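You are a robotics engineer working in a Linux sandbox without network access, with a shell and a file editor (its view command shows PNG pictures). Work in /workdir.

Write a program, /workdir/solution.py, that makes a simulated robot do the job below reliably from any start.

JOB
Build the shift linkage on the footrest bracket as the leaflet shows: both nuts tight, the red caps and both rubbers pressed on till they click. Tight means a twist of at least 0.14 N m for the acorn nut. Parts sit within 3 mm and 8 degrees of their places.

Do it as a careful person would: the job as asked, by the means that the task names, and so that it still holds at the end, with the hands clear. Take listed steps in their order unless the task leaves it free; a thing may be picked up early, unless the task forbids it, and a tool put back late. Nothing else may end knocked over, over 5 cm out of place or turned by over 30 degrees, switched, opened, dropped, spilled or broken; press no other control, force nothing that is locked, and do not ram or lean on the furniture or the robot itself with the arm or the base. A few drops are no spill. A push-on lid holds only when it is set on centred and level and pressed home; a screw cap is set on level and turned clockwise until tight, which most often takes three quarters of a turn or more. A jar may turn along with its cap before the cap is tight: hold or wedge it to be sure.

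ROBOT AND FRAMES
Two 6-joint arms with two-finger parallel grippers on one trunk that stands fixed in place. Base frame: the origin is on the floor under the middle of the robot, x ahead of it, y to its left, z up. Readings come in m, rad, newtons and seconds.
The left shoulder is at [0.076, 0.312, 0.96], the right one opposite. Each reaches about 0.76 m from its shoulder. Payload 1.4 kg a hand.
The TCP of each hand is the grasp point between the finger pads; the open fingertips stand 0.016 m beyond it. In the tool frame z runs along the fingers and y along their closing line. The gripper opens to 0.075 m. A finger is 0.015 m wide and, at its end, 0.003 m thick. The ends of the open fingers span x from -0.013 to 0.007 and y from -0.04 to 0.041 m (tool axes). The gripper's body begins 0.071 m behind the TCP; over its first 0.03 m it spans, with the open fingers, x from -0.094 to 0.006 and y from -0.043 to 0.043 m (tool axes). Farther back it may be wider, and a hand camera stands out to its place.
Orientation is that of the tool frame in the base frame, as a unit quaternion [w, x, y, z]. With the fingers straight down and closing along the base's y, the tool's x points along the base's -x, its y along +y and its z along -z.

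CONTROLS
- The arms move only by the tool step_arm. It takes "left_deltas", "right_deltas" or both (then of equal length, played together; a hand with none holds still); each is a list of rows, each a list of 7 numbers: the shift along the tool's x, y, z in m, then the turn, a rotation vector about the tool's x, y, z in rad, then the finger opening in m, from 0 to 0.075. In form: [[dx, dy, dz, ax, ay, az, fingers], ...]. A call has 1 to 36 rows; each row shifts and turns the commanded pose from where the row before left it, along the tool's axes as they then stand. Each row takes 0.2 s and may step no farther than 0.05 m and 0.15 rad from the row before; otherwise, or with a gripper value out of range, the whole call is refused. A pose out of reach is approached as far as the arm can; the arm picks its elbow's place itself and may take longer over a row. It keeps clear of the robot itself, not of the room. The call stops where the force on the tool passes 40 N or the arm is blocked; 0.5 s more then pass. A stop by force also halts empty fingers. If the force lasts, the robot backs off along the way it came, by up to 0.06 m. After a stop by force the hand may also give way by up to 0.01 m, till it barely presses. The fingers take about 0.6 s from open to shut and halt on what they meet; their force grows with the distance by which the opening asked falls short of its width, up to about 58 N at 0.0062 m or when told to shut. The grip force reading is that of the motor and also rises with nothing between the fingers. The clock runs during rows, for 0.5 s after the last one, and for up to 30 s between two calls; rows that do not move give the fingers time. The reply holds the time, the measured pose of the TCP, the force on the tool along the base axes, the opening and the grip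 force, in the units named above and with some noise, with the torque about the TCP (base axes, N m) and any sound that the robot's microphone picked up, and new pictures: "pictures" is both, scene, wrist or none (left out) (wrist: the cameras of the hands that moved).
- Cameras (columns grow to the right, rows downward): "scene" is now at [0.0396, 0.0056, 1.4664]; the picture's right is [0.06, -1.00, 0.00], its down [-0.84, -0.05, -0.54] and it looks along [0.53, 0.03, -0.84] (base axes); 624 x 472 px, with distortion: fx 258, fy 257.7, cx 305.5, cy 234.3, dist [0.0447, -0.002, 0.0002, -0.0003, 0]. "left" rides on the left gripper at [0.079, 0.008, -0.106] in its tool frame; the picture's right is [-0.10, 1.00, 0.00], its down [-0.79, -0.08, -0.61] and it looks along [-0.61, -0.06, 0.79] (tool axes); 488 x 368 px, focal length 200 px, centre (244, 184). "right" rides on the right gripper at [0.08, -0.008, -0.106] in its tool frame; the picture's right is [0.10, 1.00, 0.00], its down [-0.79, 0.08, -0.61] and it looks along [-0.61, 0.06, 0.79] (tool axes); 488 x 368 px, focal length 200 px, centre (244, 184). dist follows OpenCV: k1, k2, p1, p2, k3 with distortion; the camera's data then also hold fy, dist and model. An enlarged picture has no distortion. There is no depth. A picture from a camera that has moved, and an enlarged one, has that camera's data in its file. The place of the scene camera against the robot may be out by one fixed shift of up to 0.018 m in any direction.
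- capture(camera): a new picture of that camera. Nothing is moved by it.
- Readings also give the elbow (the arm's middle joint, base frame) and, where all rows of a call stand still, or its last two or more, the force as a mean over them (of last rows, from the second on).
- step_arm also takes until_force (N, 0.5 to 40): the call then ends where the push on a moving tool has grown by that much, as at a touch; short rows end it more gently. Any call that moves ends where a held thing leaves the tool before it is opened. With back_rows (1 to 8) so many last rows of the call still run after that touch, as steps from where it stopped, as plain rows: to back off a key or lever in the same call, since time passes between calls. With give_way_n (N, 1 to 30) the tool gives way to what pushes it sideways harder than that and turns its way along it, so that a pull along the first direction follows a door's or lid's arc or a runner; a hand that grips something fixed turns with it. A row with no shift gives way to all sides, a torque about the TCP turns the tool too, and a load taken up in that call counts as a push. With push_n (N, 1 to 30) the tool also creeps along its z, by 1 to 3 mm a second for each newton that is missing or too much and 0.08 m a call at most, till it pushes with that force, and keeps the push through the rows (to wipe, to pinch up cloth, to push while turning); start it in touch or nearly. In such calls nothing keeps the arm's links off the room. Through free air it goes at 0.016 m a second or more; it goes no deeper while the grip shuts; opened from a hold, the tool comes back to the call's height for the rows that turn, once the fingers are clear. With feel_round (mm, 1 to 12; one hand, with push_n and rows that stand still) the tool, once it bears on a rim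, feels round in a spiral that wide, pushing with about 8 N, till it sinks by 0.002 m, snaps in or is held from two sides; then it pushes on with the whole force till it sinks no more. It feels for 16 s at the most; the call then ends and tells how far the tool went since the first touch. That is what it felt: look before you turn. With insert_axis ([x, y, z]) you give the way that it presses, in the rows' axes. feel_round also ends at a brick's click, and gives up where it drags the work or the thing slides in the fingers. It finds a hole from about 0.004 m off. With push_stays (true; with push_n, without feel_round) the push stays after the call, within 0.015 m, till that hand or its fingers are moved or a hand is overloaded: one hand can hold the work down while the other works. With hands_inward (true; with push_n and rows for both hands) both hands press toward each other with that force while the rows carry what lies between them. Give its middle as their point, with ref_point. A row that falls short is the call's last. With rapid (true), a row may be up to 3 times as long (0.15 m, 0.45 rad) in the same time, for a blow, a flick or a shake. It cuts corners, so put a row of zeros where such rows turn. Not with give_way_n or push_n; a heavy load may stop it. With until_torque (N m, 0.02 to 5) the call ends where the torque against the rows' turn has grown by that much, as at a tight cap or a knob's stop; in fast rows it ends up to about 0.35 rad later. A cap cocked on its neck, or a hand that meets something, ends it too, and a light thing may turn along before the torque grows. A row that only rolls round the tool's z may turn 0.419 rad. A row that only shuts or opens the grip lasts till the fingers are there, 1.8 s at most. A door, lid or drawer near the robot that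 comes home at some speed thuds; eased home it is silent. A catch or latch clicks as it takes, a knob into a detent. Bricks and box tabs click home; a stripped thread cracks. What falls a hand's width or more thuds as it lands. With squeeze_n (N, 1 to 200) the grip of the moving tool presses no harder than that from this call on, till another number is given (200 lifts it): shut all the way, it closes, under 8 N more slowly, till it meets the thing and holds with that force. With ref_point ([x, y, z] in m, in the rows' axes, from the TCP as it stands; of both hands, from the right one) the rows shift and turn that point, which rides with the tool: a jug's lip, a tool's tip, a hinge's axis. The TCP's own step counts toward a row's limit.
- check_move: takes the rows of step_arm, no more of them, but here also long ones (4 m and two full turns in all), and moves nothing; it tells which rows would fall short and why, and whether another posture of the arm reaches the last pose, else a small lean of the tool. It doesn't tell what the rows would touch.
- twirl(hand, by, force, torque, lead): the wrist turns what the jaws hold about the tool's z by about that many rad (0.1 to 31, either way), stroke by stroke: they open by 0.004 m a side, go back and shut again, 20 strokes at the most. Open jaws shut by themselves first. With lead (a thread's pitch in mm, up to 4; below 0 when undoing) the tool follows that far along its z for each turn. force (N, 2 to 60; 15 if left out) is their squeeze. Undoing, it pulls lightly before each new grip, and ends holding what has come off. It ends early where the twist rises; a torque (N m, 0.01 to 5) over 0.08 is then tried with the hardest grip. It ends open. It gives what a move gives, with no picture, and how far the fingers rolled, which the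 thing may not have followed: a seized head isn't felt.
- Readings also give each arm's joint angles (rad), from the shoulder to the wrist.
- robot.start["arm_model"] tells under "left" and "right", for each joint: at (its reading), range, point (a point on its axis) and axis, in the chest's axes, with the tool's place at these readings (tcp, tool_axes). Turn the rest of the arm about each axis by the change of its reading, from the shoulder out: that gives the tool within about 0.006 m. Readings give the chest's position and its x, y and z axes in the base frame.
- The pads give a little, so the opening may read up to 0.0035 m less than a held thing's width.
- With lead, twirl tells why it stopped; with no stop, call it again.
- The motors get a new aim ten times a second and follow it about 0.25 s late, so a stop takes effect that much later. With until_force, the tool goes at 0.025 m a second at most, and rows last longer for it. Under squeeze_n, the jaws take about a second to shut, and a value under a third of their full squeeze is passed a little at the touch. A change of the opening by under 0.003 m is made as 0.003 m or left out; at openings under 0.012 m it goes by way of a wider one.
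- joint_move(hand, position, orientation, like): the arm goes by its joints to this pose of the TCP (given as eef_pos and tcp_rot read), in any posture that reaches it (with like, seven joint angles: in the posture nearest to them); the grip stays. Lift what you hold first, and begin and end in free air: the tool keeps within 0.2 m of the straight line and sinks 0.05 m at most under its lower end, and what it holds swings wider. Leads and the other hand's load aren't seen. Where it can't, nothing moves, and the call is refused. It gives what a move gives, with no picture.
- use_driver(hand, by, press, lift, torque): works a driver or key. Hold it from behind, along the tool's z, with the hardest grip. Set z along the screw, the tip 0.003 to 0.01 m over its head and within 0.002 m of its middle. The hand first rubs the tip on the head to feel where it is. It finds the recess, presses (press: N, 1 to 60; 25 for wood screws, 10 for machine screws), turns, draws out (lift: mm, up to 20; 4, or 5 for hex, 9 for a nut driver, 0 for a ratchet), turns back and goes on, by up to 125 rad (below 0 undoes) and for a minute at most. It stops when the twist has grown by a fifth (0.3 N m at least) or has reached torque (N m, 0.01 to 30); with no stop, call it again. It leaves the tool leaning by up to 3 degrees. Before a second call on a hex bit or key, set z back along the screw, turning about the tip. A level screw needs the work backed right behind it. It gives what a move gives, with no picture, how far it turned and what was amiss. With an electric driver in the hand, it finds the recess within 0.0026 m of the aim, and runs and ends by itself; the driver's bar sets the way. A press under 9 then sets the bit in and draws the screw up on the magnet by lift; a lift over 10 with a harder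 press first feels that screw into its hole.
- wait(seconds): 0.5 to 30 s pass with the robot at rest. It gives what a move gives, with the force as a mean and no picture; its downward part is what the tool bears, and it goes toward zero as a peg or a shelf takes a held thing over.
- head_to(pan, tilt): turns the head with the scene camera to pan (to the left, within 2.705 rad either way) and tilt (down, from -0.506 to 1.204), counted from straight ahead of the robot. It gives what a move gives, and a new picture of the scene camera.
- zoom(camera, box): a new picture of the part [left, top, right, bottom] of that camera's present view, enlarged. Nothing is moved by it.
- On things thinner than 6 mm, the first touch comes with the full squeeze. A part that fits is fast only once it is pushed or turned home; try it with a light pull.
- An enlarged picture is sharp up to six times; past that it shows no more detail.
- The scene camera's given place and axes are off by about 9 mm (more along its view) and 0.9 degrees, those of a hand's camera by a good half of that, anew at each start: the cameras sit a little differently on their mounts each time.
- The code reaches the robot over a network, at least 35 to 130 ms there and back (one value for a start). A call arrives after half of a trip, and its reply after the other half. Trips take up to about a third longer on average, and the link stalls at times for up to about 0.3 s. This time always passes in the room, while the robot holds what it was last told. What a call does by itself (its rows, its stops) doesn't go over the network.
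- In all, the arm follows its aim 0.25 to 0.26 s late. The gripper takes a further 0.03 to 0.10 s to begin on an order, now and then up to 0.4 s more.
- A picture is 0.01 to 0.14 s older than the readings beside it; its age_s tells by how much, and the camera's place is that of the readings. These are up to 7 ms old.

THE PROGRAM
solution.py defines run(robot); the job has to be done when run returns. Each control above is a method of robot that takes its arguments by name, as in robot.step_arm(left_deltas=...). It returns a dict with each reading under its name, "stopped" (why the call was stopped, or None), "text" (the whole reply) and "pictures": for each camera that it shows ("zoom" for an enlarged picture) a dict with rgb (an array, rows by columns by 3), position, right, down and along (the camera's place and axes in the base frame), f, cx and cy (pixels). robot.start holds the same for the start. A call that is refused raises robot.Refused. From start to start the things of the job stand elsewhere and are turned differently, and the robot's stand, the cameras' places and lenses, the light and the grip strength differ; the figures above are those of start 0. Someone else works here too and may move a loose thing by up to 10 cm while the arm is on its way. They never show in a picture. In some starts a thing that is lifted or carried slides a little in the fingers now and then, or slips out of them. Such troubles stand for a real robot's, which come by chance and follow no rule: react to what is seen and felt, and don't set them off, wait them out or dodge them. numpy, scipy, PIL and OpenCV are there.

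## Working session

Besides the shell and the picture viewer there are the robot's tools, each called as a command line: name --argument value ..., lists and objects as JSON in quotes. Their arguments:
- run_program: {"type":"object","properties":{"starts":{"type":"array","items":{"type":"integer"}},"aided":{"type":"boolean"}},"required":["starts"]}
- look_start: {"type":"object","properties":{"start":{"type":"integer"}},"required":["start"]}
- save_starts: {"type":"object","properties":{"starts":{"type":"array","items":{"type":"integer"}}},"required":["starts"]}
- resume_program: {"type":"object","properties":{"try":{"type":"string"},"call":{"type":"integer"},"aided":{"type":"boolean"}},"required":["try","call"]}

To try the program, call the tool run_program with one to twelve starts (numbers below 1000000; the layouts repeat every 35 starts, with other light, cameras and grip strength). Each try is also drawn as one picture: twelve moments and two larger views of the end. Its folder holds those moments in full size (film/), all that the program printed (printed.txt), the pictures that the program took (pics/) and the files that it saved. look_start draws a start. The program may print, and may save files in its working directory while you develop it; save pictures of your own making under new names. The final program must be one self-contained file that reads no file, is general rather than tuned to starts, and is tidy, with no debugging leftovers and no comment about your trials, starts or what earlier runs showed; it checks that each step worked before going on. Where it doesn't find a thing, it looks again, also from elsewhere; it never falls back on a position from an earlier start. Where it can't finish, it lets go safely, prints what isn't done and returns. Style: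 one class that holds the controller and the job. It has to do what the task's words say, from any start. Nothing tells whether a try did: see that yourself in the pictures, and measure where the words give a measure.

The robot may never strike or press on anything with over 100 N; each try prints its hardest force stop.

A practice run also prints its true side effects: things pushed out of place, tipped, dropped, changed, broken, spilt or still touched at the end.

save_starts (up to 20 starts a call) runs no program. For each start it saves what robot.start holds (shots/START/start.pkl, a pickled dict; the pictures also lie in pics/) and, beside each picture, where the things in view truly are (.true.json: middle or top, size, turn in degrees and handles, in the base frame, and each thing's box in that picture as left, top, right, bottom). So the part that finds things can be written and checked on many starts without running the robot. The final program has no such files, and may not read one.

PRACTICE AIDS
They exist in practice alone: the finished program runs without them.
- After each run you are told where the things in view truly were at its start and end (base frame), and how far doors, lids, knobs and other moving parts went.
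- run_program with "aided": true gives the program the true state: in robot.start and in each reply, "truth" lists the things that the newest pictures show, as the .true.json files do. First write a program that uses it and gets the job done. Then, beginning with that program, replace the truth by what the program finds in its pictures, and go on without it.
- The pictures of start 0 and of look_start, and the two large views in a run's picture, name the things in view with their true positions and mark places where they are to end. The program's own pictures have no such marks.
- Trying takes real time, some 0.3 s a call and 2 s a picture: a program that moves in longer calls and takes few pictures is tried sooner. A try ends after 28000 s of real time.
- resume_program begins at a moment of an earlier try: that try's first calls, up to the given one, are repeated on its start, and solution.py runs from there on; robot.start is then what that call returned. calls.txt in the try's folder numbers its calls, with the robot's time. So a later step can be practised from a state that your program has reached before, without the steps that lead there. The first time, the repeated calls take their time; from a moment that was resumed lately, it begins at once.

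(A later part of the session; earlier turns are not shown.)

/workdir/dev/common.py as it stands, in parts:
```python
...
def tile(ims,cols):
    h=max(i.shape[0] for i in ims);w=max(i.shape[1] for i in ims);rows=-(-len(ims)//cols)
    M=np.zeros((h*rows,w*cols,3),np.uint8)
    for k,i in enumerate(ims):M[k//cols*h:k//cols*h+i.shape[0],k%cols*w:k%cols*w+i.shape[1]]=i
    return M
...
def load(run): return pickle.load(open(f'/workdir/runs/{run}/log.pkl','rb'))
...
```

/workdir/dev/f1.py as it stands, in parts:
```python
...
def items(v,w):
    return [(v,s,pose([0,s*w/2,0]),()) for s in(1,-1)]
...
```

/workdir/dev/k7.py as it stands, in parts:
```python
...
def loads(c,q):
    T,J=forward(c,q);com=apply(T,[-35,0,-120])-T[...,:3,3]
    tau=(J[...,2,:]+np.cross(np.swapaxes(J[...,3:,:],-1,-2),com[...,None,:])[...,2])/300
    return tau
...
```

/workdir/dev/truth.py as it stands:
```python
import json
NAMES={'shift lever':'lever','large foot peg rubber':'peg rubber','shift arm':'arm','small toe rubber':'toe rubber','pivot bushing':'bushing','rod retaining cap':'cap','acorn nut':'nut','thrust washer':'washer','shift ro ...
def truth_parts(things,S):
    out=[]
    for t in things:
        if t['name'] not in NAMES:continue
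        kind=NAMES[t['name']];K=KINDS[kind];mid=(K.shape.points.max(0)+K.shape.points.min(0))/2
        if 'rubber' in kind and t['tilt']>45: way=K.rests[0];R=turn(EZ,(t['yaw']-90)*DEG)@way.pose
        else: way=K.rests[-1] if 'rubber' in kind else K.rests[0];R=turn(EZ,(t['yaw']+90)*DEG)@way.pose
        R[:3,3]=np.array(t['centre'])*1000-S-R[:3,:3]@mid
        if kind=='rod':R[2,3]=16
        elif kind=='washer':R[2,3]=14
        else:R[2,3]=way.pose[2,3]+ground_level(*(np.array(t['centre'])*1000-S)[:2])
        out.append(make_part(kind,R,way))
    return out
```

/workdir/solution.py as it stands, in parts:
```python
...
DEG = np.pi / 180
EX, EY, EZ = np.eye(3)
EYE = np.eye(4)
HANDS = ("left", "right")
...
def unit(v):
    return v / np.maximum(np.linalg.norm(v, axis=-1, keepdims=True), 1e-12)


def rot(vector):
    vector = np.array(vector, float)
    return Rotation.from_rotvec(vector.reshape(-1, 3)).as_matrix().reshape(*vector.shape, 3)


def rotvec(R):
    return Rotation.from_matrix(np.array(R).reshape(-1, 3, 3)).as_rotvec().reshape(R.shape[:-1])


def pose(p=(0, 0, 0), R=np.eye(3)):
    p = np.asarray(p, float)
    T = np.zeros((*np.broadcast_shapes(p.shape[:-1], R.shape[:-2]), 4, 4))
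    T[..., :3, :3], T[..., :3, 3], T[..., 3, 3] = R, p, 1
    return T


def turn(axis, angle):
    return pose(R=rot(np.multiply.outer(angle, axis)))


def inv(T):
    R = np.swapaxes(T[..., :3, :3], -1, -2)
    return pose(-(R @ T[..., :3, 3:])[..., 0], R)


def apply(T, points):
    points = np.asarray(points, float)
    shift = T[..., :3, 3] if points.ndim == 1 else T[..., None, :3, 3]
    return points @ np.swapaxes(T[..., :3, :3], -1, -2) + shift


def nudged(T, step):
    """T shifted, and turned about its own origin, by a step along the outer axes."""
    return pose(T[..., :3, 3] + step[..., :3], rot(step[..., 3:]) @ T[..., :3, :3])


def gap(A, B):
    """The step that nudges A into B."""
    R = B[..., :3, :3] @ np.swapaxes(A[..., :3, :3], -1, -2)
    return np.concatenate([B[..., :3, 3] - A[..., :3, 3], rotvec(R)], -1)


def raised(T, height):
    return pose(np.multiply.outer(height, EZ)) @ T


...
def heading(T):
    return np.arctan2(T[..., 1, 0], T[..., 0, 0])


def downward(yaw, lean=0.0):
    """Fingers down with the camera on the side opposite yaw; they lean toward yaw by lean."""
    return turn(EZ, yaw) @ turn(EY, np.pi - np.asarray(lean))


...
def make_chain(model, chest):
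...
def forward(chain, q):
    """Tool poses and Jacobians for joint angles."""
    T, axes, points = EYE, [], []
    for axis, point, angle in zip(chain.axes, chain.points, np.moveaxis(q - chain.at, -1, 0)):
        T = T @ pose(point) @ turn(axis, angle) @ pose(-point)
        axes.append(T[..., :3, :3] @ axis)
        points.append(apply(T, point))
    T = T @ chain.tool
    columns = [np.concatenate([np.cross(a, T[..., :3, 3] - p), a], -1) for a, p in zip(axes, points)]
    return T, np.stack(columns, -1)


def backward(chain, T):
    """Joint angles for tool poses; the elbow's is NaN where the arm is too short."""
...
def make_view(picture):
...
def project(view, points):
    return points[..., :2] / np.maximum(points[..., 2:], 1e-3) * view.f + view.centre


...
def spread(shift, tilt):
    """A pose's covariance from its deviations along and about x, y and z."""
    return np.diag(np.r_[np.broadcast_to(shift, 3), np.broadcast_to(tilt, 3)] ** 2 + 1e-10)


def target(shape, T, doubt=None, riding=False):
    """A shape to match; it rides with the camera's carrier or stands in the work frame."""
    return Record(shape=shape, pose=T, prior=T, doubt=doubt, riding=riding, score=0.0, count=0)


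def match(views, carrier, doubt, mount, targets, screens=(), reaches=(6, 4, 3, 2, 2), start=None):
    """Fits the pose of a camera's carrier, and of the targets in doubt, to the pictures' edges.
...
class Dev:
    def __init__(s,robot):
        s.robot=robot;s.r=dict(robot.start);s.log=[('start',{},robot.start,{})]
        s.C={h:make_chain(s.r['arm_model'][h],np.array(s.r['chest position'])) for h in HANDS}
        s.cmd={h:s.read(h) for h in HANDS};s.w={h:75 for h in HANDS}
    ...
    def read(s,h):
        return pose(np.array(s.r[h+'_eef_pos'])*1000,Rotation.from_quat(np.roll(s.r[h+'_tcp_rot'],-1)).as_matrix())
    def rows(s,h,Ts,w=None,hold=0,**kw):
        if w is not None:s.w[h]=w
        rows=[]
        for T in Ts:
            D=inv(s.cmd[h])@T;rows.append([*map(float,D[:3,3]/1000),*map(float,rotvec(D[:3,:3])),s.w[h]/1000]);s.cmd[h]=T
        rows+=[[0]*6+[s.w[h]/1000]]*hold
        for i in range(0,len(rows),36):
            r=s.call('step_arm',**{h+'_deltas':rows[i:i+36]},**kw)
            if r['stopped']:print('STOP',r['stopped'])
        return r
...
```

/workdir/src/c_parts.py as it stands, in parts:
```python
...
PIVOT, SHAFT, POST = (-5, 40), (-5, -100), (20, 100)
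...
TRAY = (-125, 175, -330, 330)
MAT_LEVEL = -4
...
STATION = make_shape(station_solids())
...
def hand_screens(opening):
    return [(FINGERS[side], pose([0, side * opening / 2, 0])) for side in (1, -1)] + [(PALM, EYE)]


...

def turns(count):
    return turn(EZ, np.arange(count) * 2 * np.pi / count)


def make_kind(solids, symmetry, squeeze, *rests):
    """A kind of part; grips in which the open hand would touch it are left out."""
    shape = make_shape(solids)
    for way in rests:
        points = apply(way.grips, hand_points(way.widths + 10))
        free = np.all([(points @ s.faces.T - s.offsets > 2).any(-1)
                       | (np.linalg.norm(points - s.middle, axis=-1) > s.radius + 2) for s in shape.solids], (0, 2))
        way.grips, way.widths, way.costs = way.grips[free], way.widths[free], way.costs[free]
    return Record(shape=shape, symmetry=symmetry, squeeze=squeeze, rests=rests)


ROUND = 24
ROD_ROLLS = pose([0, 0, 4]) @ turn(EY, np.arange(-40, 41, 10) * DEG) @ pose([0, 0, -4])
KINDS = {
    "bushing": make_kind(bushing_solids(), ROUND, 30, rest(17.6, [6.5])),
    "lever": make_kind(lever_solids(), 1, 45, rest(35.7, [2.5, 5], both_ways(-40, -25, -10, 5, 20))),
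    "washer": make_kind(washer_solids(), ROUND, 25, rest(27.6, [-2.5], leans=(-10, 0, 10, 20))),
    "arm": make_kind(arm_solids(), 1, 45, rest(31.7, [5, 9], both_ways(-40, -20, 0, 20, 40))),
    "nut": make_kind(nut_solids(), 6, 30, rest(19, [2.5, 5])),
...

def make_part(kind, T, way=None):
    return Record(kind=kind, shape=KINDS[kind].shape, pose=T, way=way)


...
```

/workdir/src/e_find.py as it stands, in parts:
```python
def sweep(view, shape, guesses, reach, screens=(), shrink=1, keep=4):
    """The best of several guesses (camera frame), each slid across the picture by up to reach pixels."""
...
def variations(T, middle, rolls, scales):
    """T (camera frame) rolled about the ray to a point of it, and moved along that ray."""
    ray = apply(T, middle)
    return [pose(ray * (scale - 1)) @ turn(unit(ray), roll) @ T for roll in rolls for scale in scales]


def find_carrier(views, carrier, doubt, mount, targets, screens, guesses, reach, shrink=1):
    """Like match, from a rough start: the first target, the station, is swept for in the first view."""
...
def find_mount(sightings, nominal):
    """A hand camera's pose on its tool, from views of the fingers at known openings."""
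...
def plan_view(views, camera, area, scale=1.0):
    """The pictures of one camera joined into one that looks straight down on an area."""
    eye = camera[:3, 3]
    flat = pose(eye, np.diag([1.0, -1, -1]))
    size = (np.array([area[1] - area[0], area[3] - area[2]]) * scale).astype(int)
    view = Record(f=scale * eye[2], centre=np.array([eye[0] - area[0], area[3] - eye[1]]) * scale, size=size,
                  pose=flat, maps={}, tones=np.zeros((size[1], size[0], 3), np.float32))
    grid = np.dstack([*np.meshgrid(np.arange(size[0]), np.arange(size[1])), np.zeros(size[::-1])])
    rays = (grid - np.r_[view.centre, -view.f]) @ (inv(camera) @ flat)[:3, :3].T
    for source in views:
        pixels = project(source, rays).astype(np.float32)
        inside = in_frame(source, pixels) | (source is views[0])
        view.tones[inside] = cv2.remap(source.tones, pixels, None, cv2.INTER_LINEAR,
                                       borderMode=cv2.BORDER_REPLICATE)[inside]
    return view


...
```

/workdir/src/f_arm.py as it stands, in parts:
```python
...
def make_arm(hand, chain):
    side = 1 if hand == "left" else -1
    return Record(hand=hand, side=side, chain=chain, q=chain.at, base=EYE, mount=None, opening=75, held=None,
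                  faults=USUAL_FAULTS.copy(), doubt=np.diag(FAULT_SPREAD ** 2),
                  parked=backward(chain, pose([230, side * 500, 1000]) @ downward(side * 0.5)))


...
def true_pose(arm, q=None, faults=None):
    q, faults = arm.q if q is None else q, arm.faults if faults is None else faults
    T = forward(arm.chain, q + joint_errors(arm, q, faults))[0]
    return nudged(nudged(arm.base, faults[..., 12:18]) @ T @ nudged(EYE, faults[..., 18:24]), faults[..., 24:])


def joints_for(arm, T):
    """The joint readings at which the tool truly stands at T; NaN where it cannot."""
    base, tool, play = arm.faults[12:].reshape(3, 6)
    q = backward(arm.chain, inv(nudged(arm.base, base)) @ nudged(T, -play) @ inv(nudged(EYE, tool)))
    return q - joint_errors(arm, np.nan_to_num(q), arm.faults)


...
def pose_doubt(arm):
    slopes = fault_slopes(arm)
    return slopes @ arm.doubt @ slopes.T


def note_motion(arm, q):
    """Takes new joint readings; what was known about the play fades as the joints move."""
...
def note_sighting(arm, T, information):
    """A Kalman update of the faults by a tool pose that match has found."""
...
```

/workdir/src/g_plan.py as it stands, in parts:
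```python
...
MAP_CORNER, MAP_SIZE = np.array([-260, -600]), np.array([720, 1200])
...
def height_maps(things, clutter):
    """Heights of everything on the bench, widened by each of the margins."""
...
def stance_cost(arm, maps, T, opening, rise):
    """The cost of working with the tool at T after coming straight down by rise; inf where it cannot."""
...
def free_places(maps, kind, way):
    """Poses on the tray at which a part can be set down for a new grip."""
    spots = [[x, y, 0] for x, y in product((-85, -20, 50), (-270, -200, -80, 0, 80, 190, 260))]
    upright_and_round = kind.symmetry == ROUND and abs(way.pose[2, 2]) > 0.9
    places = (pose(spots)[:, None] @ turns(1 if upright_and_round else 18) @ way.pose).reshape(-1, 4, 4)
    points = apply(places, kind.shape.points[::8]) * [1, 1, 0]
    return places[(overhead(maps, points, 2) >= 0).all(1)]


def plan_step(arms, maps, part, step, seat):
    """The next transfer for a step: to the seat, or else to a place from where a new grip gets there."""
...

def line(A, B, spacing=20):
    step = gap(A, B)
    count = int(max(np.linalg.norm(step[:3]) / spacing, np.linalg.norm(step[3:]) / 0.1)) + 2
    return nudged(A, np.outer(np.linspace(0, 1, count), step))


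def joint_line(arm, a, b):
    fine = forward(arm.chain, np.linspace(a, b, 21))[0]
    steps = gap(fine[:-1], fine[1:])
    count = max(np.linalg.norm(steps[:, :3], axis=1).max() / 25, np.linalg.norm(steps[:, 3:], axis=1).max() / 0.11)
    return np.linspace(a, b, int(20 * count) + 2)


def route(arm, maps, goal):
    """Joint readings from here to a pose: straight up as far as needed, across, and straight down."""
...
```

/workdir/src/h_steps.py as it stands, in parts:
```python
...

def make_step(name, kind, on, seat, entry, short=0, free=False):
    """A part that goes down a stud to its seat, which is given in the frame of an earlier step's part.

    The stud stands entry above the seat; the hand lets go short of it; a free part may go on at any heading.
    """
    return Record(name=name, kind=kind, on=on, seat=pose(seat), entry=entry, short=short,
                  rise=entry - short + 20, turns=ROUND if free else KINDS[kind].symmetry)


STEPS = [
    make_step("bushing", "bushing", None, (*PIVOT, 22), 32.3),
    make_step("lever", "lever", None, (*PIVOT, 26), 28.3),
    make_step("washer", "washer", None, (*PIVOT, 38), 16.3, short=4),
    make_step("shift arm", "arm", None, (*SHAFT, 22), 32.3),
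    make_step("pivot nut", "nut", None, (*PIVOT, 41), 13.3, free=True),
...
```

```bash
cd /workdir; python3 - <<'E'
s=open('src/e_find.py').read()
s+='''def sweep_level(view, camera, part, screens, reach):
    """A part's pose moved and turned on the level to where the view shows it best."""
    middle = apply(part.pose, part.shape.points.mean(0))
    spun = part.way.turned and [-0.2, -0.1, 0, 0.1, 0.2] or [0]
    guesses = [pose(middle) @ turn(EZ, yaw) @ pose(-middle) @ part.pose for yaw in spun]
    eye, found = camera[:3, 3], []
    pixels = reach * view.f / np.linalg.norm(middle - eye)
    for T in sweep(view, part.shape, inv(camera) @ guesses, pixels, screens, keep=2):
        motion = camera @ T @ inv(part.pose)
        ray = apply(motion, middle) - eye
        found.append(pose(eye + ray * (middle[2] - eye[2]) / ray[2]) @ turn(EZ, heading(motion) * part.way.turned)
                     @ pose(-middle) @ part.pose)
    return found


def log_colours(plan):
    """The plan view's log colours, counted from the grey of the bracket's plate."""
    logs = np.log(np.maximum(plan.tones ** 2 / 256 - 5, 1))
    spots = project(plan, apply(inv(plan.pose), np.linspace([-45, -120, 13], [-45, 120, 13], 60))).astype(int)
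    return logs - np.median(logs[spots[:, 1], spots[:, 0]], axis=0)


def clutter_map(plan):
    """Heights of what stands round the mat: the leaflet leans back, and other things are low."""
    x, y = np.meshgrid(*(np.arange(size) + corner for size, corner in zip(MAP_SIZE, MAP_CORNER)))
    pixels = project(plan, apply(inv(plan.pose), np.dstack([x, y, np.full(x.shape, MAT_LEVEL)]))).astype(np.float32)
    red, green, blue = cv2.split(cv2.remap(log_colours(plan), pixels, None, cv2.INTER_NEAREST,
                                           borderMode=cv2.BORDER_REPLICATE))
    strange = (np.maximum(green, blue) - red < 0.17) & (x > TRAY[1])
    low, tall = (cv2.morphologyEx(mask.astype(np.uint8), cv2.MORPH_OPEN, np.ones((47, 47), np.uint8))
                 for mask in (strange, strange & (red - blue < 0.4)))
    depth = np.maximum.accumulate(tall | (x > 200) & (abs(y) > 500), axis=1).cumsum(1)
    heights = np.where(depth > 0, np.minimum(10 + 1.8 * depth, 270), MAT_LEVEL)
    return np.maximum(heights, np.where(low | (abs(y) > 432) & (x > -170), 50, MAT_LEVEL)).astype(np.int16)


'''
open('src/e_find.py','w').write(s)
s=open('src/c_parts.py').read()
s=s.replace("    for way in rests:\n        points","    for way in rests:\n        way.turned = symmetry < ROUND or abs(way.pose[2, 2]) < 0.5\n        points")
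s=s.replace("ROUND = 24\nROD","ROD").replace("def turns(count)","ROUND = 24\n\n\ndef turns(count)")
s=s.replace('''def make_part(kind, T, way=None):
    return Record(kind=kind, shape=KINDS[kind].shape, pose=T, way=way)''','''def make_part(kind, T, way=None):
    return Record(kind=kind, shape=KINDS[kind].shape, pose=T, way=way, score=0.0)''')
open('src/c_parts.py','w').write(s)
s=open('src/g_plan.py').read()
s=s.replace('''    upright_and_round = kind.symmetry == ROUND and abs(way.pose[2, 2]) > 0.9
''','').replace("turns(1 if upright_and_round else 18)","turns(18 if way.turned else 1)")
s=s.replace('''def line(A, B''','''def drawn_back(T, distance):
    """A tool pose moved upward at right angles to the fingers' closing line."""
    return pose(distance * unit(EZ - T[2, 1] * T[:3, 1])) @ T


def aligned(T, goal, free):
    """The goal for a part at T; a free part keeps its own turn about its axis."""
    if not free:
        return goal
    normal = np.cross(T[:3, 2], goal[:3, 2])
    return pose(goal[:3, 3], rot(unit(normal) * np.arctan2(np.linalg.norm(normal), T[:3, 2] @ goal[:3, 2])) @ T[:3, :3])


def line(A, B''')
open('src/g_plan.py','w').write(s)
E
cat > src/i_ctrl.py <<'E'
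class Fitter:
    """Drives the robot through the job."""

    def __init__(self, robot):
        self.robot = robot
        self.readings = {}
        chest = np.array(robot.start["chest position"])
        self.arms = [make_arm(hand, make_chain(robot.start["arm_model"][hand], chest)) for hand in HANDS]
        self.head = self.clutter = self.maps = None
        self.loose, self.built = [], {}
        self.take_in(robot.start)

    # ------------------------------------------------------------ talking to the robot

    def call(self, name, **arguments):
        reply = getattr(self.robot, name)(**arguments)
        self.take_in(reply)
        return reply

    def take_in(self, reply):
        self.readings.update(reply)
        for arm in self.arms:
            q = backward(arm.chain, self.read_pose(arm))
            note_motion(arm, q if np.isfinite(q).all() else np.delete(self.reading(arm, "joint angles"), 2))

    def reading(self, arm, name):
        return np.array(self.readings[f"{arm.hand}_{name}"])

    def read_pose(self, arm):
        R = Rotation.from_quat(np.roll(self.reading(arm, "tcp_rot"), -1)).as_matrix()
        return pose(self.reading(arm, "eef_pos") * 1000, R)

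    def picture(self, camera):
        return make_view(self.call("capture", camera=camera)["pictures"][camera])

    def zoom(self, camera, view, pixel, factor):
        half = view.size / 2 / factor
        middle = np.clip(pixel, half, view.size - half)
        return make_view(self.call("zoom", camera=camera, box=[*map(float, middle - half), *map(float, middle + half)])
                         ["pictures"]["zoom"])

    # ------------------------------------------------------------ moving

    def follow(self, arm, path, **options):
        """Plays a path of joint readings as steps of the tool; returns why it was stopped, or None."""
        if not np.isfinite(path).all():
            raise RuntimeError(f"the {arm.hand} arm cannot reach that far")
        poses = forward(arm.chain, path)[0]
        steps = inv(poses[:-1]) @ poses[1:]
        rows = np.c_[steps[:, :3, 3] / 1000, rotvec(steps[:, :3, :3]),
                     np.full(len(steps), 0 if arm.held else arm.opening / 1000)]
        for first in range(0, len(rows), 36):
            reply = self.call("step_arm", **{f"{arm.hand}_deltas": rows[first:first + 36].tolist()}, **options)
            if reply["stopped"]:
                return reply["stopped"]
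        return None

    def move(self, arm, goal, spacing=10, **options):
        return self.follow(arm, joints_for(arm, line(true_pose(arm), goal, spacing)), **options)

    def stand(self, arm, rows=1, **options):
        return self.follow(arm, np.tile(arm.q, (rows + 1, 1)), **options)

    def travel(self, arm, goal):
        stop = self.follow(arm, route(arm, self.maps, goal))
        if stop:
            raise RuntimeError(f"the {arm.hand} arm was stopped on its way: {stop}")

    def park(self, arm):
        if abs(arm.q - arm.parked).max() > 0.1:
            self.travel(arm, true_pose(arm, arm.parked))

    def open_hand(self, arm, opening):
        arm.held, arm.opening = None, opening
        self.stand(arm, 2)

    def guide(self, arm, aim, tolerance, part=None, tries=8):
        """Looks and corrects until the tool is where aim() wants it."""
        for _ in range(tries):
            self.look(arm, part)
            error = gap(true_pose(arm), aim())
            if (abs(error) < np.repeat(tolerance, (2, 1, 3))).all():
                return True
            self.move(arm, nudged(true_pose(arm), error * np.where(abs(error) > np.repeat((3, 0.02), 3), 1, GAINS)))
        self.look(arm, part)
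        return False

    # ------------------------------------------------------------ seeing

    def find_station(self):
        """Finds the station with the head camera and tells the arms where they stand."""
        for arm in self.arms:
            self.follow(arm, joint_line(arm, arm.q, arm.parked))
        for pan in (0.15, -0.25, 0.55):
            wide = make_view(self.call("head_to", pan=pan, tilt=0.98)["pictures"]["scene"])
            view = self.zoom("scene", wide, wide.centre, 465 / wide.f)
            station = target(STATION, EYE)
            guesses = [inv(view.pose) @ turn(EZ, pan - 0.15) @ pose([x, y, 744]) @ turn(EZ, yaw + 0.15 - pan)
                       for x, y, yaw in product((400, 480, 560), (-80, 20, 120, 220), (-0.06, 0, 0.06))]
            self.head, _ = find_carrier([view], inv(guesses[16]), spread(200, 0.3), EYE, [station], (), guesses, 45, 2)
            if station.score > 0.3:
                self.head_views()
                work = view.pose @ inv(self.head)
                for arm in self.arms:
                    arm.base = pose(self.head[:3, 3]) @ turn(EZ, -heading(work)) @ pose(-view.pose[:3, 3])
                return
        raise RuntimeError("the bracket is not in sight")

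    def head_views(self):
        wide = self.picture("scene")
        views = [self.zoom("scene", wide, wide.centre, 465 / wide.f)]
        for spot in product((-70, 130), (-290, 0, 290), (0,)):
            views.append(self.zoom("scene", wide, project(wide, apply(inv(self.head), spot)), 1400 / wide.f))
        self.head, _ = match(views, self.head, spread(20, 0.03), EYE, [target(STATION, EYE)], reaches=(7, 5, 3, 2, 2))
        return views

    def survey(self):
        for arm in self.arms:
            self.park(arm)
        views = self.head_views()
        plan = plan_view(views, self.head, PLAN_AREA)
        self.clutter = clutter_map(plan)
        self.loose = self.find_parts(plan, views)
        self.update_maps()

    def update_maps(self, without=None):
        parts = [part for part in [*self.loose, *self.built.values()] if part is not without]
        self.maps = height_maps([(STATION, EYE)] + [(part.shape, part.pose) for part in parts], self.clutter)

    def calibrate(self, arm):
        """Finds the hand camera on its tool, and the arm's faults from views of the station."""
        self.open_hand(arm, 75)
        wide = self.picture(arm.hand)
        nominal = pose([79.5, 7.8 * arm.side, -106.2], (inv(self.read_pose(arm)) @ wide.pose)[:3, :3])
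        view = self.zoom(arm.hand, wide, (244, 230), 2.2)
        arm.mount, score = find_mount([(view, 1000 * self.reading(arm, "width"))], nominal)
        seen = 0
        for spot, yaw, lean in CALIBRATION_STANCES:
            T = pose(np.multiply(spot, [1, arm.side, 1])) @ downward(yaw * arm.side, lean)
            if np.isfinite(stance_cost(arm, self.maps, T[None], 75, 0)[0]):
                self.travel(arm, T)
                seen += self.look(arm, close=False) > 0.35
        self.park(arm)
        if seen < 2:
            raise RuntimeError(f"the {arm.hand} hand's camera does not find the bracket")

    def look(self, arm, part=None, close=True):
        """Updates the poses of the tool, of what it holds and of one loose part; returns the station's score."""
        views = [self.picture(arm.hand)]
        T, doubt = true_pose(arm), pose_doubt(arm)
        screens = hand_screens(1000 * self.reading(arm, "width"))
        station = target(STATION, EYE)
        targets = [station] + [target(p.shape, p.pose, BUILT_DOUBT.get(p.kind)) for p in self.built.values()]
        if arm.held:
            targets.append(target(arm.held.shape, arm.held.grip, arm.held.doubt, riding=True))
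            targets[-1].pose = arm.held.pose
        if np.trace(doubt[:3, :3]) > 6 ** 2:
            guesses = variations(inv(T @ arm.mount), [0, 0, 20], (-0.08, -0.04, 0, 0.04, 0.08), (0.93, 1, 1.07))
            start, _ = find_carrier(views, T, doubt * 2, arm.mount, targets, screens, guesses, 35)
        else:
            start, _ = match(views, T, doubt, arm.mount, targets, screens, (7, 5, 3))
        if part:
            covers = [(shape, inv(arm.mount) @ place, -0.7) for shape, place in screens]
            tries = [target(part.shape, guess, LEVEL_DOUBT[part.way.turned])
                     for guess in sweep_level(views[0], start @ arm.mount, part, covers, 5 if part.score else 18)]
            for attempt in tries:
                match(views, start, spread(0, 0), arm.mount, [attempt], screens, (4, 3, 2))
            targets.append(max(tries, key=lambda t: t.score, default=target(part.shape, part.pose)))
        if close:
            focus = apply(inv(start), apply(part.pose, part.shape.points.mean(0))) if part else [0, 0, 18]
            views.append(self.zoom(arm.hand, views[0], project(views[0], apply(inv(arm.mount), focus)), 2.6))
        T, information = match(views, T, doubt, arm.mount, targets, screens, (4, 3, 2, 2), start)
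        if station.score > 0.3:
            note_sighting(arm, T, information)
        for thing, found in zip([*self.built.values(), *filter(None, [arm.held, part])], targets[1:]):
            thing.score = found.score
            if found.score > 0.3 and found.doubt is not None:
                thing.pose = found.pose if thing is not part else true_pose(arm) @ inv(T) @ found.pose
        self.seen = views, targets, T, screens
        return station.score

    # ------------------------------------------------------------ handling

    def pick(self, part, plan):
        arm, grip, surveyed = plan.arm, inv(part.pose) @ plan.pick, part.pose
        arm.opening = plan.opening
        self.update_maps()
        self.travel(arm, drawn_back(plan.pick, 45))
        for distance, tolerance in ((45, (2, 5, 0.02)), (22, (1.5, 4, 0.015)), (8, (1.2, 2, 0.012)), (0, (0.8, 0.8, 0.01))):
            self.guide(arm, lambda: drawn_back(part.pose @ grip, distance), tolerance, part)
            if part.score < 0.3 or (abs(gap(surveyed, part.pose)) > np.repeat((15, 0.3), 3)).any():
                self.move(arm, drawn_back(true_pose(arm), 45 - distance))
                raise RuntimeError(f"the {part.kind} is not where it was seen")
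        offset = (inv(true_pose(arm)) @ part.pose @ grip)[:3, 3] * [1, 0, 1]
        arm.held = make_part(part.kind, pose(offset) @ inv(grip))
        arm.held.grip, arm.held.doubt, arm.held.width = arm.held.pose, HELD_DOUBT, plan.width
        self.stand(arm, 3, squeeze_n=KINDS[part.kind].squeeze)
        arm.opening = 1000 * self.reading(arm, "width")
        self.loose = [other for other in self.loose if other is not part]
        self.update_maps()
        self.move(arm, raised(true_pose(arm), 25))
        self.look(arm)

    def holder(self, arm, goal, free):
        """The tool pose that brings the held part to a goal."""
        return aligned(true_pose(arm) @ arm.held.pose, goal, free) @ inv(arm.held.pose)

    def height_over(self, arm, goal):
        return (true_pose(arm) @ arm.held.pose)[2, 3] - goal[2, 3]

    def let_go(self, arm, rise):
        self.open_hand(arm, arm.held.width + 9)
        self.move(arm, drawn_back(true_pose(arm), rise))

    def set_down(self, plan):
        arm, free = plan.arm, KINDS[plan.arm.held.kind].symmetry == ROUND
        self.travel(arm, raised(plan.place, 30))
        for height, tolerance in ((15, (5, 6, 0.015)), (5, (5, 2, 0.012)), (0, (5, 0.6, 0.012))):
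            self.guide(arm, lambda: self.holder(arm, raised(plan.goal, height), free), tolerance)
        self.let_go(arm, 45)

    def enter(self, arm, seat, top, bottom, free):
        """Lines the held part up at the height top over its seat and feeds it down to bottom."""
        self.guide(arm, lambda: self.holder(arm, raised(seat(), top + 2), free), (1, 2, 0.012))
        self.guide(arm, lambda: self.holder(arm, raised(seat(), top), free), (0.4, 1, 0.008))
        height, slack = self.height_over(arm, seat()), 0
        while height > bottom and slack < 10:
            error = gap(true_pose(arm), self.holder(arm, raised(seat(), height), free)) * GAINS
            self.move(arm, nudged(raised(true_pose(arm), -2), error))
            self.look(arm)
            before, height = height, self.height_over(arm, seat())
            slack += 2 - (before - height)
        return height <= bottom

    def push_down(self, arm, seat, bottom):
        height, slack = self.height_over(arm, seat()), 0
        while height > bottom + 0.5 and slack < 10:
            stride = np.clip(height - bottom, 2, 6)
            self.move(arm, raised(true_pose(arm), -stride), 3)
            self.look(arm)
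            before, height = height, self.height_over(arm, seat())
            slack += stride - (before - height)
        return height <= bottom + 1.5

    def seat(self, step):
        return (self.built[step.on].pose if step.on else EYE) @ step.seat

    def place(self, step, plan):
        arm, free = plan.arm, step.turns == ROUND
        copy = turn(EZ, heading(inv(self.seat(step)) @ plan.goal))

        def seat():
            return self.seat(step) @ copy

        self.travel(arm, self.holder_at(arm, raised(plan.goal, step.rise)))
        if not self.enter(arm, seat, step.entry + 3, step.snug - 3, free):
            raise RuntimeError(f"the {step.name} does not go on")
        if not self.push_down(arm, seat, step.short):
            raise RuntimeError(f"the {step.name} does not go home")
        self.built[step.name] = make_part(step.kind, seat())
        self.let_go(arm, 40)
        self.update_maps()
        self.look(arm)

    def holder_at(self, arm, goal):
        return goal @ inv(arm.held.pose)

    def attempt(self, step):
        for _ in range(4):
            self.survey()
            seat = self.seat(step)
            parts = [part for part in self.loose if part.kind == step.kind]
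            if not parts:
                raise RuntimeError(f"no {step.kind} is in sight")
            part = min(parts, key=lambda part: np.linalg.norm(part.pose[:2, 3] - seat[:2, 3]))
            self.update_maps(without=part)
            plan = plan_step(self.arms, self.maps, part, step, seat)
            self.pick(part, plan)
            if plan.way is None:
                return self.place(step, plan)
            self.set_down(plan)
        raise RuntimeError(f"the {step.name} cannot be turned the right way")

    def prepare(self):
        self.find_station()
        self.survey()
        for arm in self.arms:
            self.calibrate(arm)
E
python3 - <<'E'
s=open('/workdir/src/h_steps.py').read()
s=s.replace("entry, short=0, free=False","entry, snug=None, short=0, free=False").replace("entry=entry, short","entry=entry, snug=snug or entry, short")
s=s.replace("(*PIVOT, 26), 28.3)","(*PIVOT, 26), 28.3, snug=12)").replace("(*SHAFT, 22), 32.3)","(*SHAFT, 22), 32.3, snug=19.2)")
s+='''PLAN_AREA = (-190, 370, -460, 460)
CALIBRATION_STANCES = [((-70, 110, 170), -0.2, 0.25), ((-90, -40, 110), -0.9, 0.1), ((-100, -60, 100), 0.4, 0.6),
                       ((-10, 230, 150), -1.3, 0.3), ((-70, -30, 170), -0.3, 0.8)]
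GAINS = np.repeat((0.8, 0.45), 3)
LEVEL_DOUBT = {False: spread((4, 4, 0.3), 0.001), True: spread((4, 4, 0.3), (0.001, 0.001, 0.1))}
HELD_DOUBT = spread((1, 0.3, 1), (0.008, 0.03, 0.02))
BUILT_DOUBT = {"lever": spread(0.1, (0.001, 0.001, 0.04)), "arm": spread(0.05, (0.001, 0.001, 0.01))}


'''
open('/workdir/src/h_steps.py','w').write(s)
E
cat > dev/hooks.py <<'E'
import pickle,json,time,traceback,base64,zlib,copy as _copy
np.set_printoptions(suppress=True,precision=2,linewidth=220)
U=np.array([1,1,1,DEG,DEG,DEG])
def fmt(v):return '['+' '.join(f'{x:.1f}' for x in np.ravel(v))+']'
class Dev(Fitter):
    n=0;tag='';S=None
    def __init__(s,robot,state=None):
        s.looks=[];s.lines=[];s.things={};s.checks={};s.heads=[]
        if state is None:Fitter.__init__(s,robot)
        else:
            s.__dict__.update(pickle.loads(zlib.decompress(base64.b64decode(state))));s.robot=robot
            for p in [*s.loose,*s.built.values(),*[a.held for a in s.arms if a.held]]:p.shape=KINDS[p.kind].shape
            s.take_in(robot.start);s.update_maps()
    def note(s,*a):s.lines.append(f'{s.n:4d} '+' '.join(map(str,a)))
    def say(s,*a):s.note(*a);print(s.n,*a)
    def checkpoint(s,name,**extra):
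        d=_copy.copy({k:v for k,v in s.__dict__.items() if k not in('robot','looks','lines','checks','maps','seen','heads')})
        d['readings']={k:v for k,v in s.readings.items() if k not in('pictures','text','arm_model','truth')};d.update(extra)
        s.checks[name]=(s.n,pickle.dumps(d));s.note('CHECKPOINT',name)
    def call(s,name,**kw):
        s.n+=1;r=Fitter.call(s,name,**kw)
        if name not in('zoom','capture'):
            h=kw.get('hand') or('left' if 'left_deltas' in kw else 'right');rows=np.array(kw.get(h+'_deltas',[[0]*7]));a=s.arms[h=='right']
            extra=[l for l in r['text'].split('\n') if not l.startswith(('time_s','left_','right_','chest','head pan','left joints','right joints','truth'))]
            s.note(name[:4],h[0],len(rows),'cmd',fmt(true_pose(a)[:3,:3]@rows[:,:3].sum(0)*1000),'at',fmt(true_pose(a)[:3,3]),'F',fmt(s.reading(a,'ft_force')),'T',s.reading(a,'torque'),'w',f"{s.reading(a,'width')*1000:.1f}/{s.reading(a,'grip_force'):.0f}",{k:v for k,v in kw.items() if 'deltas' not in k} or '',str(r['stopped'] or '')[:200],' '.join(extra)[:300])
        if r.get('truth'):
            s.truth=r['truth']
        return r
    def head_views(s):
        s.things={};call=s.call
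        def spy(name,**kw):
            r=call(name,**kw)
            for t in r.get('truth') or []:s.things[t['name'],round(t['centre'][0],3),round(t['centre'][1],3)]=t
            return r
        s.call=spy
        try:V=Fitter.head_views(s)
        finally:del s.call
        if s.S is None and s.things:s.S=station_of({'truth':list(s.things.values())})
        s.heads.append(dict(n=s.n,views=[pack(v) for v in V],head=s.head,S=s.S,things=list(s.things.values()),built={k:(p.kind,p.pose) for k,p in s.built.items()}))
        return V
    def look(s,arm,part=None,close=True):
        T0=true_pose(arm);sc=Fitter.look(s,arm,part,close);V,tg,T,scr=s.seen
        names=['station']+[p.kind for p in [*s.built.values(),*filter(None,[arm.held,part])]]
        s.looks.append(dict(n=s.n,hand=arm.hand,views=[pack(v) for v in V],T=T,mount=arm.mount,width=1000*s.reading(arm,'width'),targets=[(k,t.pose,t.riding,t.score) for k,t in zip(names,tg)],loose=bool(part)))
        o=f'    look sc {sc:.2f}/{tg[0].count} d {fmt(gap(T0,T)/U)}'
        if s.built:o+=' built '+' '.join(f'{p.score:.2f}' for p in s.built.values())
        if 'lever' in s.built:o+=f" lv {heading(s.built['lever'].pose)/DEG:.1f}"
        if part:o+=f' {part.kind} {part.score:.2f} at {fmt(part.pose[:3,3])} {heading(part.pose)/DEG:.1f}'
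        if arm.held:P=true_pose(arm)@arm.held.pose;o+=f' held {arm.held.score:.2f} slid {fmt(gap(arm.held.grip,arm.held.pose)/U)} at {fmt(P[:3,3])} tilt {fmt(P[:2,2]/DEG)} yaw {heading(P)/DEG:.1f}'
        s.note(o);return sc
    def pick(s,part,plan):
        s.note('PICK',part.kind,plan.arm.hand,'cost',round(plan.cost,2),'relay' if plan.way else 'direct','from',fmt(part.pose[:3,3]),'z',fmt(plan.pick[:3,2]*10),'x',fmt(plan.pick[:3,0]*10),'place z',fmt(plan.place[:3,2]*10),'x',fmt(plan.place[:3,0]*10),'open',plan.opening)
        return Fitter.pick(s,part,plan)
    def finish(s):
        open('log.txt','w').write('\n'.join(s.lines)+'\n');pickle.dump(s.looks,open('looks.pkl','wb'));pickle.dump(s.checks,open('checks.pkl','wb'));pickle.dump(s.heads,open('heads.pkl','wb'))
def pack(v):return dict(jpg=cv2.imencode('.jpg',v.rgb,[cv2.IMWRITE_JPEG_QUALITY,96,cv2.IMWRITE_JPEG_SAMPLING_FACTOR,cv2.IMWRITE_JPEG_SAMPLING_FACTOR_444])[1],f=v.f,centre=v.centre)
def station_of(r):
    for t in r['truth']:
        if t['name']=='washer rest':return np.array(t['centre'])*1000-[-75,255,7]
E
cat > dev/build.py <<'E'
import sys,glob,pickle,base64,zlib
s=''.join(open(f).read() for f in sorted(glob.glob('/workdir/src/*.py')))
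if len(sys.argv)>1:
    s+='\n\n'+open('/workdir/dev/hooks.py').read()+open('/workdir/dev/truth.py').read()
    st=None
    if len(sys.argv)>2:
        n,b=pickle.load(open(f'/workdir/runs/{sys.argv[2]}/checks.pkl','rb'))[sys.argv[3]];st=base64.b64encode(zlib.compress(b)).decode();print('call',n)
    s+=f'STATE={st!r}\n'+open(f'/workdir/dev/{sys.argv[1]}.py').read()
open('/workdir/solution.py','w').write(s)
E
cat > dev/r1.py <<'E'
def from_truth(s,plan,views):
    out=[]
    for p in truth_parts(list(s.things.values()),s.S):
        if abs(p.pose[0,3])>75 or abs(p.pose[1,3])>140:out.append(p)
    return out
Dev.find_parts=from_truth
def run(robot):
    d=Dev(robot,STATE)
    try:
        d.prepare();d.checkpoint('ready')
        for step in STEPS[:4]:
            d.note('STEP',step.name);d.attempt(step);d.say('done',step.name);d.checkpoint(step.name)
        for a in d.arms:d.park(a)
    except Exception:d.say(traceback.format_exc()[-600:])
    finally:d.finish()
E
python3 dev/build.py r1 && python3 -c "
import time;t=time.time();exec(open('/workdir/solution.py').read());print(time.time()-t)"
```

```text
0.6006438732147217
```

run_program --starts '[1]' --aided true

```text
start 1: the program ran to its end; ended at 82 s after 68 calls; force stops 0; side effects: none; picture: runs/011_start1/film.png
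truly, at the start (base frame, m): pivot bushing middle [0.385, 0.429, 0.748], turned 31.0 degrees; shift lever middle [0.462, 0.321, 0.768], turned -105.0 degrees; thrust washer middle [0.34, 0.335, 0.759], turned -90.0 degrees; shift arm middle [0.438, -0.101, 0.76], turned 99.0 degrees; shift rod middle [0.535, 0.07, 0.764], turned -90.0 degrees; acorn nut middle [0.421, 0.25, 0.753], turned 61.0 degrees; acorn nut middle [0.354, -0.307, 0.749], turned 111.0 degrees; rod retaining cap middle [0.54, 0.25, 0.751], turned -90.0 degrees; rod retaining cap middle [0.446, -0.184, 0.751], turned 149.0 degrees; small toe rubber middle [0.61, -0.109, 0.75], turned -8.0 degrees; large foot peg rubber middle [0.48, -0.228, 0.76], turned 95.0 degrees; footrest bracket middle [0.415, 0.08, 0.797], turned -90.0 degrees; blue job tray middle [0.44, 0.08, 0.746], turned -90.0 degrees; washer rest middle [0.34, 0.335, 0.751], turned -90.0 degrees; adjuster nut middle [0.386, -0.38, 0.752], turned -90.0 degrees; rod rest middle [0.535, 0.07, 0.752], turned -90.0 degrees
truly, at the end (base frame, m): pivot bushing middle [0.456, 0.459, 0.748], turned 36.0 degrees; shift lever middle [0.462, 0.321, 0.768], turned -105.0 degrees; thrust washer middle [0.34, 0.335, 0.759], turned -90.0 degrees; shift arm middle [0.438, -0.101, 0.76], turned 99.0 degrees; shift rod middle [0.535, 0.07, 0.764], turned -90.0 degrees; acorn nut middle [0.421, 0.25, 0.753], turned 61.0 degrees; acorn nut middle [0.354, -0.307, 0.749], turned 111.0 degrees; rod retaining cap middle [0.54, 0.25, 0.751], turned -90.0 degrees; rod retaining cap middle [0.446, -0.184, 0.751], turned 149.0 degrees; small toe rubber middle [0.61, -0.109, 0.75], turned -8.0 degrees; large foot peg rubber middle [0.48, -0.228, 0.76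], turned 95.0 degrees; washer rest middle [0.34, 0.335, 0.751], turned -90.0 degrees; tappet middle [0.535, 0.576, 0.768], turned -90.0 degrees; tappet middle [0.535, 0.622, 0.768], turned -90.0 degrees; tappet rack middle [0.535, 0.645, 0.75], turned -90.0 degrees; brass shim middle [0.616, 0.576, 0.757], turned -90.0 degrees
68 Traceback (most recent call last):
  File "solution.py", line 1368, in run
    d.note('STEP',step.name);d.attempt(step);d.say('done',step.name);d.checkpoint(step.name)
                             ~~~~~~~~~^^^^^^
  File "solution.py", line 1269, in attempt
    self.pick(part, plan)
    ~~~~~~~~~^^^^^^^^^^^^
  File "solution.py", line 1334, in pick
    return Fitter.pick(s,part,plan)
           ~~~~~~~~~~~^^^^^^^^^^^^^
  File "solution.py", line 1184, in pick
    raise RuntimeError(f"the {part.kind} is not where it was seen")
RuntimeError: the bushing is not where it was seen
```

```bash
cd /workdir; cut -c1-200 runs/011_start1/log.txt; cat > dev/r1.py <<'E'
def from_truth(s,plan,views):
    out=[]
    for p in truth_parts(list(s.things.values()),s.S):
        if abs(p.pose[0,3])>75 or abs(p.pose[1,3])>140:out.append(p)
    return out
Dev.find_parts=from_truth
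def run(robot):
    d=Dev(robot,STATE)
    try:
        if STATE is None:d.prepare();d.checkpoint('ready')
        for step in STEPS[:4]:
          if step.name in d.built:continue
          for k in range(3):
            d.note('STEP',step.name)
            try:d.attempt(step)
            except RuntimeError as e:
                d.say(e)
                if any(a.held for a in d.arms):return
            else:d.say('done',step.name);d.checkpoint(step.name);break
          else:return
        for a in d.arms:d.park(a)
    except Exception:d.say(traceback.format_exc()[-600:])
    finally:d.finish()
E
python3 dev/build.py r1
```

```text
   1 step l 18 cmd [-176.1 351.3 -5.5] at [229.1 499.2 996.9] F [-1.2 -0.8 0.2] T [ 0.   -0.01 -0.03] w 75.1/0   
   2 step r 19 cmd [-190.5 -363.2 29.6] at [229.5 -500.0 995.8] F [0.4 -0.7 0.8] T [ 0.    0.03 -0.01] w 75.1/0   
   3 head r 1 cmd [0.0 0.0 0.0] at [229.5 -500.3 995.6] F [-0.6 0.3 0.0] T [ 0.02  0.   -0.02] w 75.1/0 {'pan': 0.15, 'tilt': 0.98}  
  21 step l 2 cmd [0.0 0.0 0.0] at [-203.7 417.3 253.9] F [0.2 0.3 -0.3] T [0.03 0.02 0.  ] w 75.1/0   
  24 step l 18 cmd [24.4 -360.2 -60.5] at [-68.8 110.4 169.6] F [0.0 0.5 -0.6] T [-0.02  0.   -0.02] w 75.1/0   
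  25     look sc 0.61/875 d [6.6 0.4 3.7 -1.0 -3.3 3.0]
  26 step l 10 cmd [-81.9 -126.0 -64.7] at [-90.0 -39.4 111.1] F [-0.4 0.6 0.1] T [-0.01 -0.03 -0.01] w 75.1/0   
  27     look sc 0.54/898 d [1.9 -3.9 2.4 1.2 1.4 0.1]
  28 step l 16 cmd [11.3 -25.6 -14.8] at [-101.1 -58.4 97.7] F [2.0 -2.3 -0.8] T [0.05 0.02 0.  ] w 75.1/0   
  29     look sc 0.60/889 d [3.0 -0.9 -2.1 0.9 0.6 -0.0]
  30 step l 21 cmd [246.5 98.2 8.3] at [-13.2 230.2 151.6] F [2.2 -1.0 0.0] T [0.03 0.04 0.01] w 75.1/0   
  31     look sc 0.56/545 d [6.2 -2.1 4.1 0.8 1.2 0.7]
  32 step l 17 cmd [40.6 -213.3 111.2] at [-71.6 -28.5 168.9] F [0.5 -0.9 0.7] T [ 0.02  0.   -0.02] w 75.1/0   
  33     look sc 0.39/799 d [0.7 3.6 1.6 -0.4 0.7 -0.6]
  34 step l 26 cmd [-370.6 352.4 63.2] at [-204.3 414.3 259.0] F [-0.5 -0.6 0.0] T [ 0.   -0.02  0.01] w 75.1/0   
  35 step r 2 cmd [0.0 0.0 0.0] at [-187.9 -582.2 252.7] F [-0.4 0.6 -0.7] T [ 0.01 -0.01 -0.02] w 75.1/0   
  38 step r 29 cmd [-40.5 531.0 -43.0] at [-69.7 -110.4 172.3] F [-1.0 -0.9 -0.3] T [-0.01  0.02  0.02] w 75.1/0   
  39     look sc 0.75/867 d [10.0 -3.0 3.5 -1.0 -0.6 0.1]
  40 step r 10 cmd [28.6 167.3 -73.0] at [-100.7 61.6 101.9] F [-1.0 -2.2 -0.4] T [0.04 0.   0.03] w 75.1/0   
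  41     look sc 0.73/863 d [5.0 1.1 -2.3 -0.5 0.6 -0.2]
  42 step r 20 cmd [250.3 -76.7 10.0] at [-12.3 -230.0 150.2] F [2.2 0.9 0.4] T [-0.05  0.    0.  ] w 75.1/0   
  43     look sc 0.72/505 d [0.9 -0.5 1.5 -0.3 0.0 0.3]
  44 step r 16 cmd [34.4 227.1 102.2] at [-72.5 26.7 172.2] F [0.0 -0.3 0.8] T [ 0.    0.02 -0.02] w 75.1/0   
  45     look sc 0.81/849 d [0.2 0.9 -2.3 0.2 -0.2 0.3]
  46 step r 36 cmd [-339.7 -576.3 16.4] at [-149.0 -563.8 248.6] F [0.6 -0.7 0.4] T [-0.04  0.02 -0.02] w 75.1/0   
  47 step r 4 cmd [-41.3 -11.9 10.0] at [-190.5 -576.3 257.3] F [1.1 -1.0 0.6] T [-0.01  0.03  0.  ] w 75.1/0   
  47 CHECKPOINT ready
  47 STEP bushing
  55 PICK bushing left cost 0.2 direct from [-30.0 349.0 -4.0] z [-0.0 0.0 -10.0] x [0.2 -10.0 -0.0] place z [-0.0 -0.0 -10.0] x [0.0 10.0 -0.0] open 32.6
  56 step l 14 cmd [163.1 34.0 -195.3] at [-30.0 348.8 66.4] F [-0.3 -0.2 0.8] T [0.   0.03 0.02] w 32.5/0   
  58     look sc 0.34/467 d [1.5 -1.4 -0.7 -0.1 -0.1 0.3] bushing 0.11 at [-30.0 349.0 -4.0] 121.0
  59 step l 1 cmd [-1.3 1.5 -1.8] at [-29.3 348.0 64.2] F [1.0 -1.0 0.3] T [ 0.01  0.01 -0.02] w 32.5/0   
  61     look sc 0.36/486 d [0.9 -1.5 0.1 -0.1 0.2 0.1] bushing 0.08 at [-30.0 349.0 -4.0] 121.0
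  62 step l 1 cmd [-1.4 2.3 -0.6] at [-29.5 348.2 63.2] F [-0.3 -0.2 0.0] T [-0.02 -0.06 -0.01] w 32.5/0   
  64     look sc 0.35/490 d [0.7 -1.2 -0.1 -0.1 0.1 -0.0] bushing 0.08 at [-30.0 349.0 -4.0] 121.0
  65 step l 1 cmd [-1.0 2.0 0.3] at [-30.6 349.4 63.4] F [-0.9 -0.4 0.0] T [ 0.01 -0.04  0.02] w 32.5/0   
  67     look sc 0.60/480 d [0.9 -0.3 -0.1 0.0 0.2 -0.5] bushing 0.08 at [-30.0 349.0 -4.0] 121.0
  68 step l 1 cmd [0.0 0.0 0.0] at [-29.7 349.3 63.2] F [-0.9 0.2 0.5] T [0.02 0.01 0.05] w 32.5/0   
  68 Traceback (most recent call last):
  File "solution.py", line 1368, in run
    d.note('STEP',step.name);d.attempt(step);d.say('done',step.name);d.checkpoint(step.name)
                             ~~~~~~~~~^^^^^^
  File "solution.py", line 1269, in attempt
    self.pick(part, plan)
    ~~~~~~~~~^^^^^^^^^^^^
  File "solution.py", line 1334, in pick
    return Fitter.pick(s,part,plan)
           ~~~~~~~~~~~^^^^^^^^^^^^^
  File "solution.py", line 1184, in pick
    raise RuntimeError(f"the {part.kind} is not where it was seen")
RuntimeError: the bushing is not where it was seen
```

run_program --starts '[1]' --aided true

```text
start 1: the program ran to its end; ended at 129 s after 158 calls; force stops 0; side effects: sl bush is still touched; picture: runs/012_start1/film.png
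truly, at the start (base frame, m): pivot bushing middle [0.385, 0.429, 0.748], turned 31.0 degrees; shift lever middle [0.462, 0.321, 0.768], turned -105.0 degrees; thrust washer middle [0.34, 0.335, 0.759], turned -90.0 degrees; shift arm middle [0.438, -0.101, 0.76], turned 99.0 degrees; shift rod middle [0.535, 0.07, 0.764], turned -90.0 degrees; acorn nut middle [0.421, 0.25, 0.753], turned 61.0 degrees; acorn nut middle [0.354, -0.307, 0.749], turned 111.0 degrees; rod retaining cap middle [0.54, 0.25, 0.751], turned -90.0 degrees; rod retaining cap middle [0.446, -0.184, 0.751], turned 149.0 degrees; small toe rubber middle [0.61, -0.109, 0.75], turned -8.0 degrees; large foot peg rubber middle [0.48, -0.228, 0.76], turned 95.0 degrees; footrest bracket middle [0.415, 0.08, 0.797], turned -90.0 degrees; blue job tray middle [0.44, 0.08, 0.746], turned -90.0 degrees; washer rest middle [0.34, 0.335, 0.751], turned -90.0 degrees; adjuster nut middle [0.386, -0.38, 0.752], turned -90.0 degrees; rod rest middle [0.535, 0.07, 0.752], turned -90.0 degrees
truly, at the end (base frame, m): pivot bushing middle [0.41, 0.12, 0.778], turned 179.0 degrees; shift lever middle [0.462, 0.321, 0.768], turned -105.0 degrees; thrust washer middle [0.34, 0.335, 0.759], turned -90.0 degrees; shift arm middle [0.438, -0.101, 0.76], turned 99.0 degrees; shift rod middle [0.535, 0.07, 0.764], turned -90.0 degrees; acorn nut middle [0.421, 0.25, 0.753], turned 61.0 degrees; acorn nut middle [0.354, -0.307, 0.749], turned 111.0 degrees; rod retaining cap middle [0.446, -0.184, 0.751], turned 149.0 degrees; small toe rubber middle [0.61, -0.109, 0.75], turned -8.0 degrees; large foot peg rubber middle [0.48, -0.228, 0.76], turned 95.0 degrees; footrest bracket middle [0.415, 0.08, 0.797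], turned -90.0 degrees; blue job tray middle [0.44, 0.08, 0.746], turned -90.0 degrees; rod rest middle [0.535, 0.07, 0.752], turned -90.0 degrees; washer rest middle [0.34, 0.335, 0.751], turned -90.0 degrees; lock spring middle [0.387, -0.46, 0.756], turned -90.0 degrees; adjuster nut middle [0.386, -0.38, 0.752], turned -90.0 degrees
158 the bushing does not go home
```

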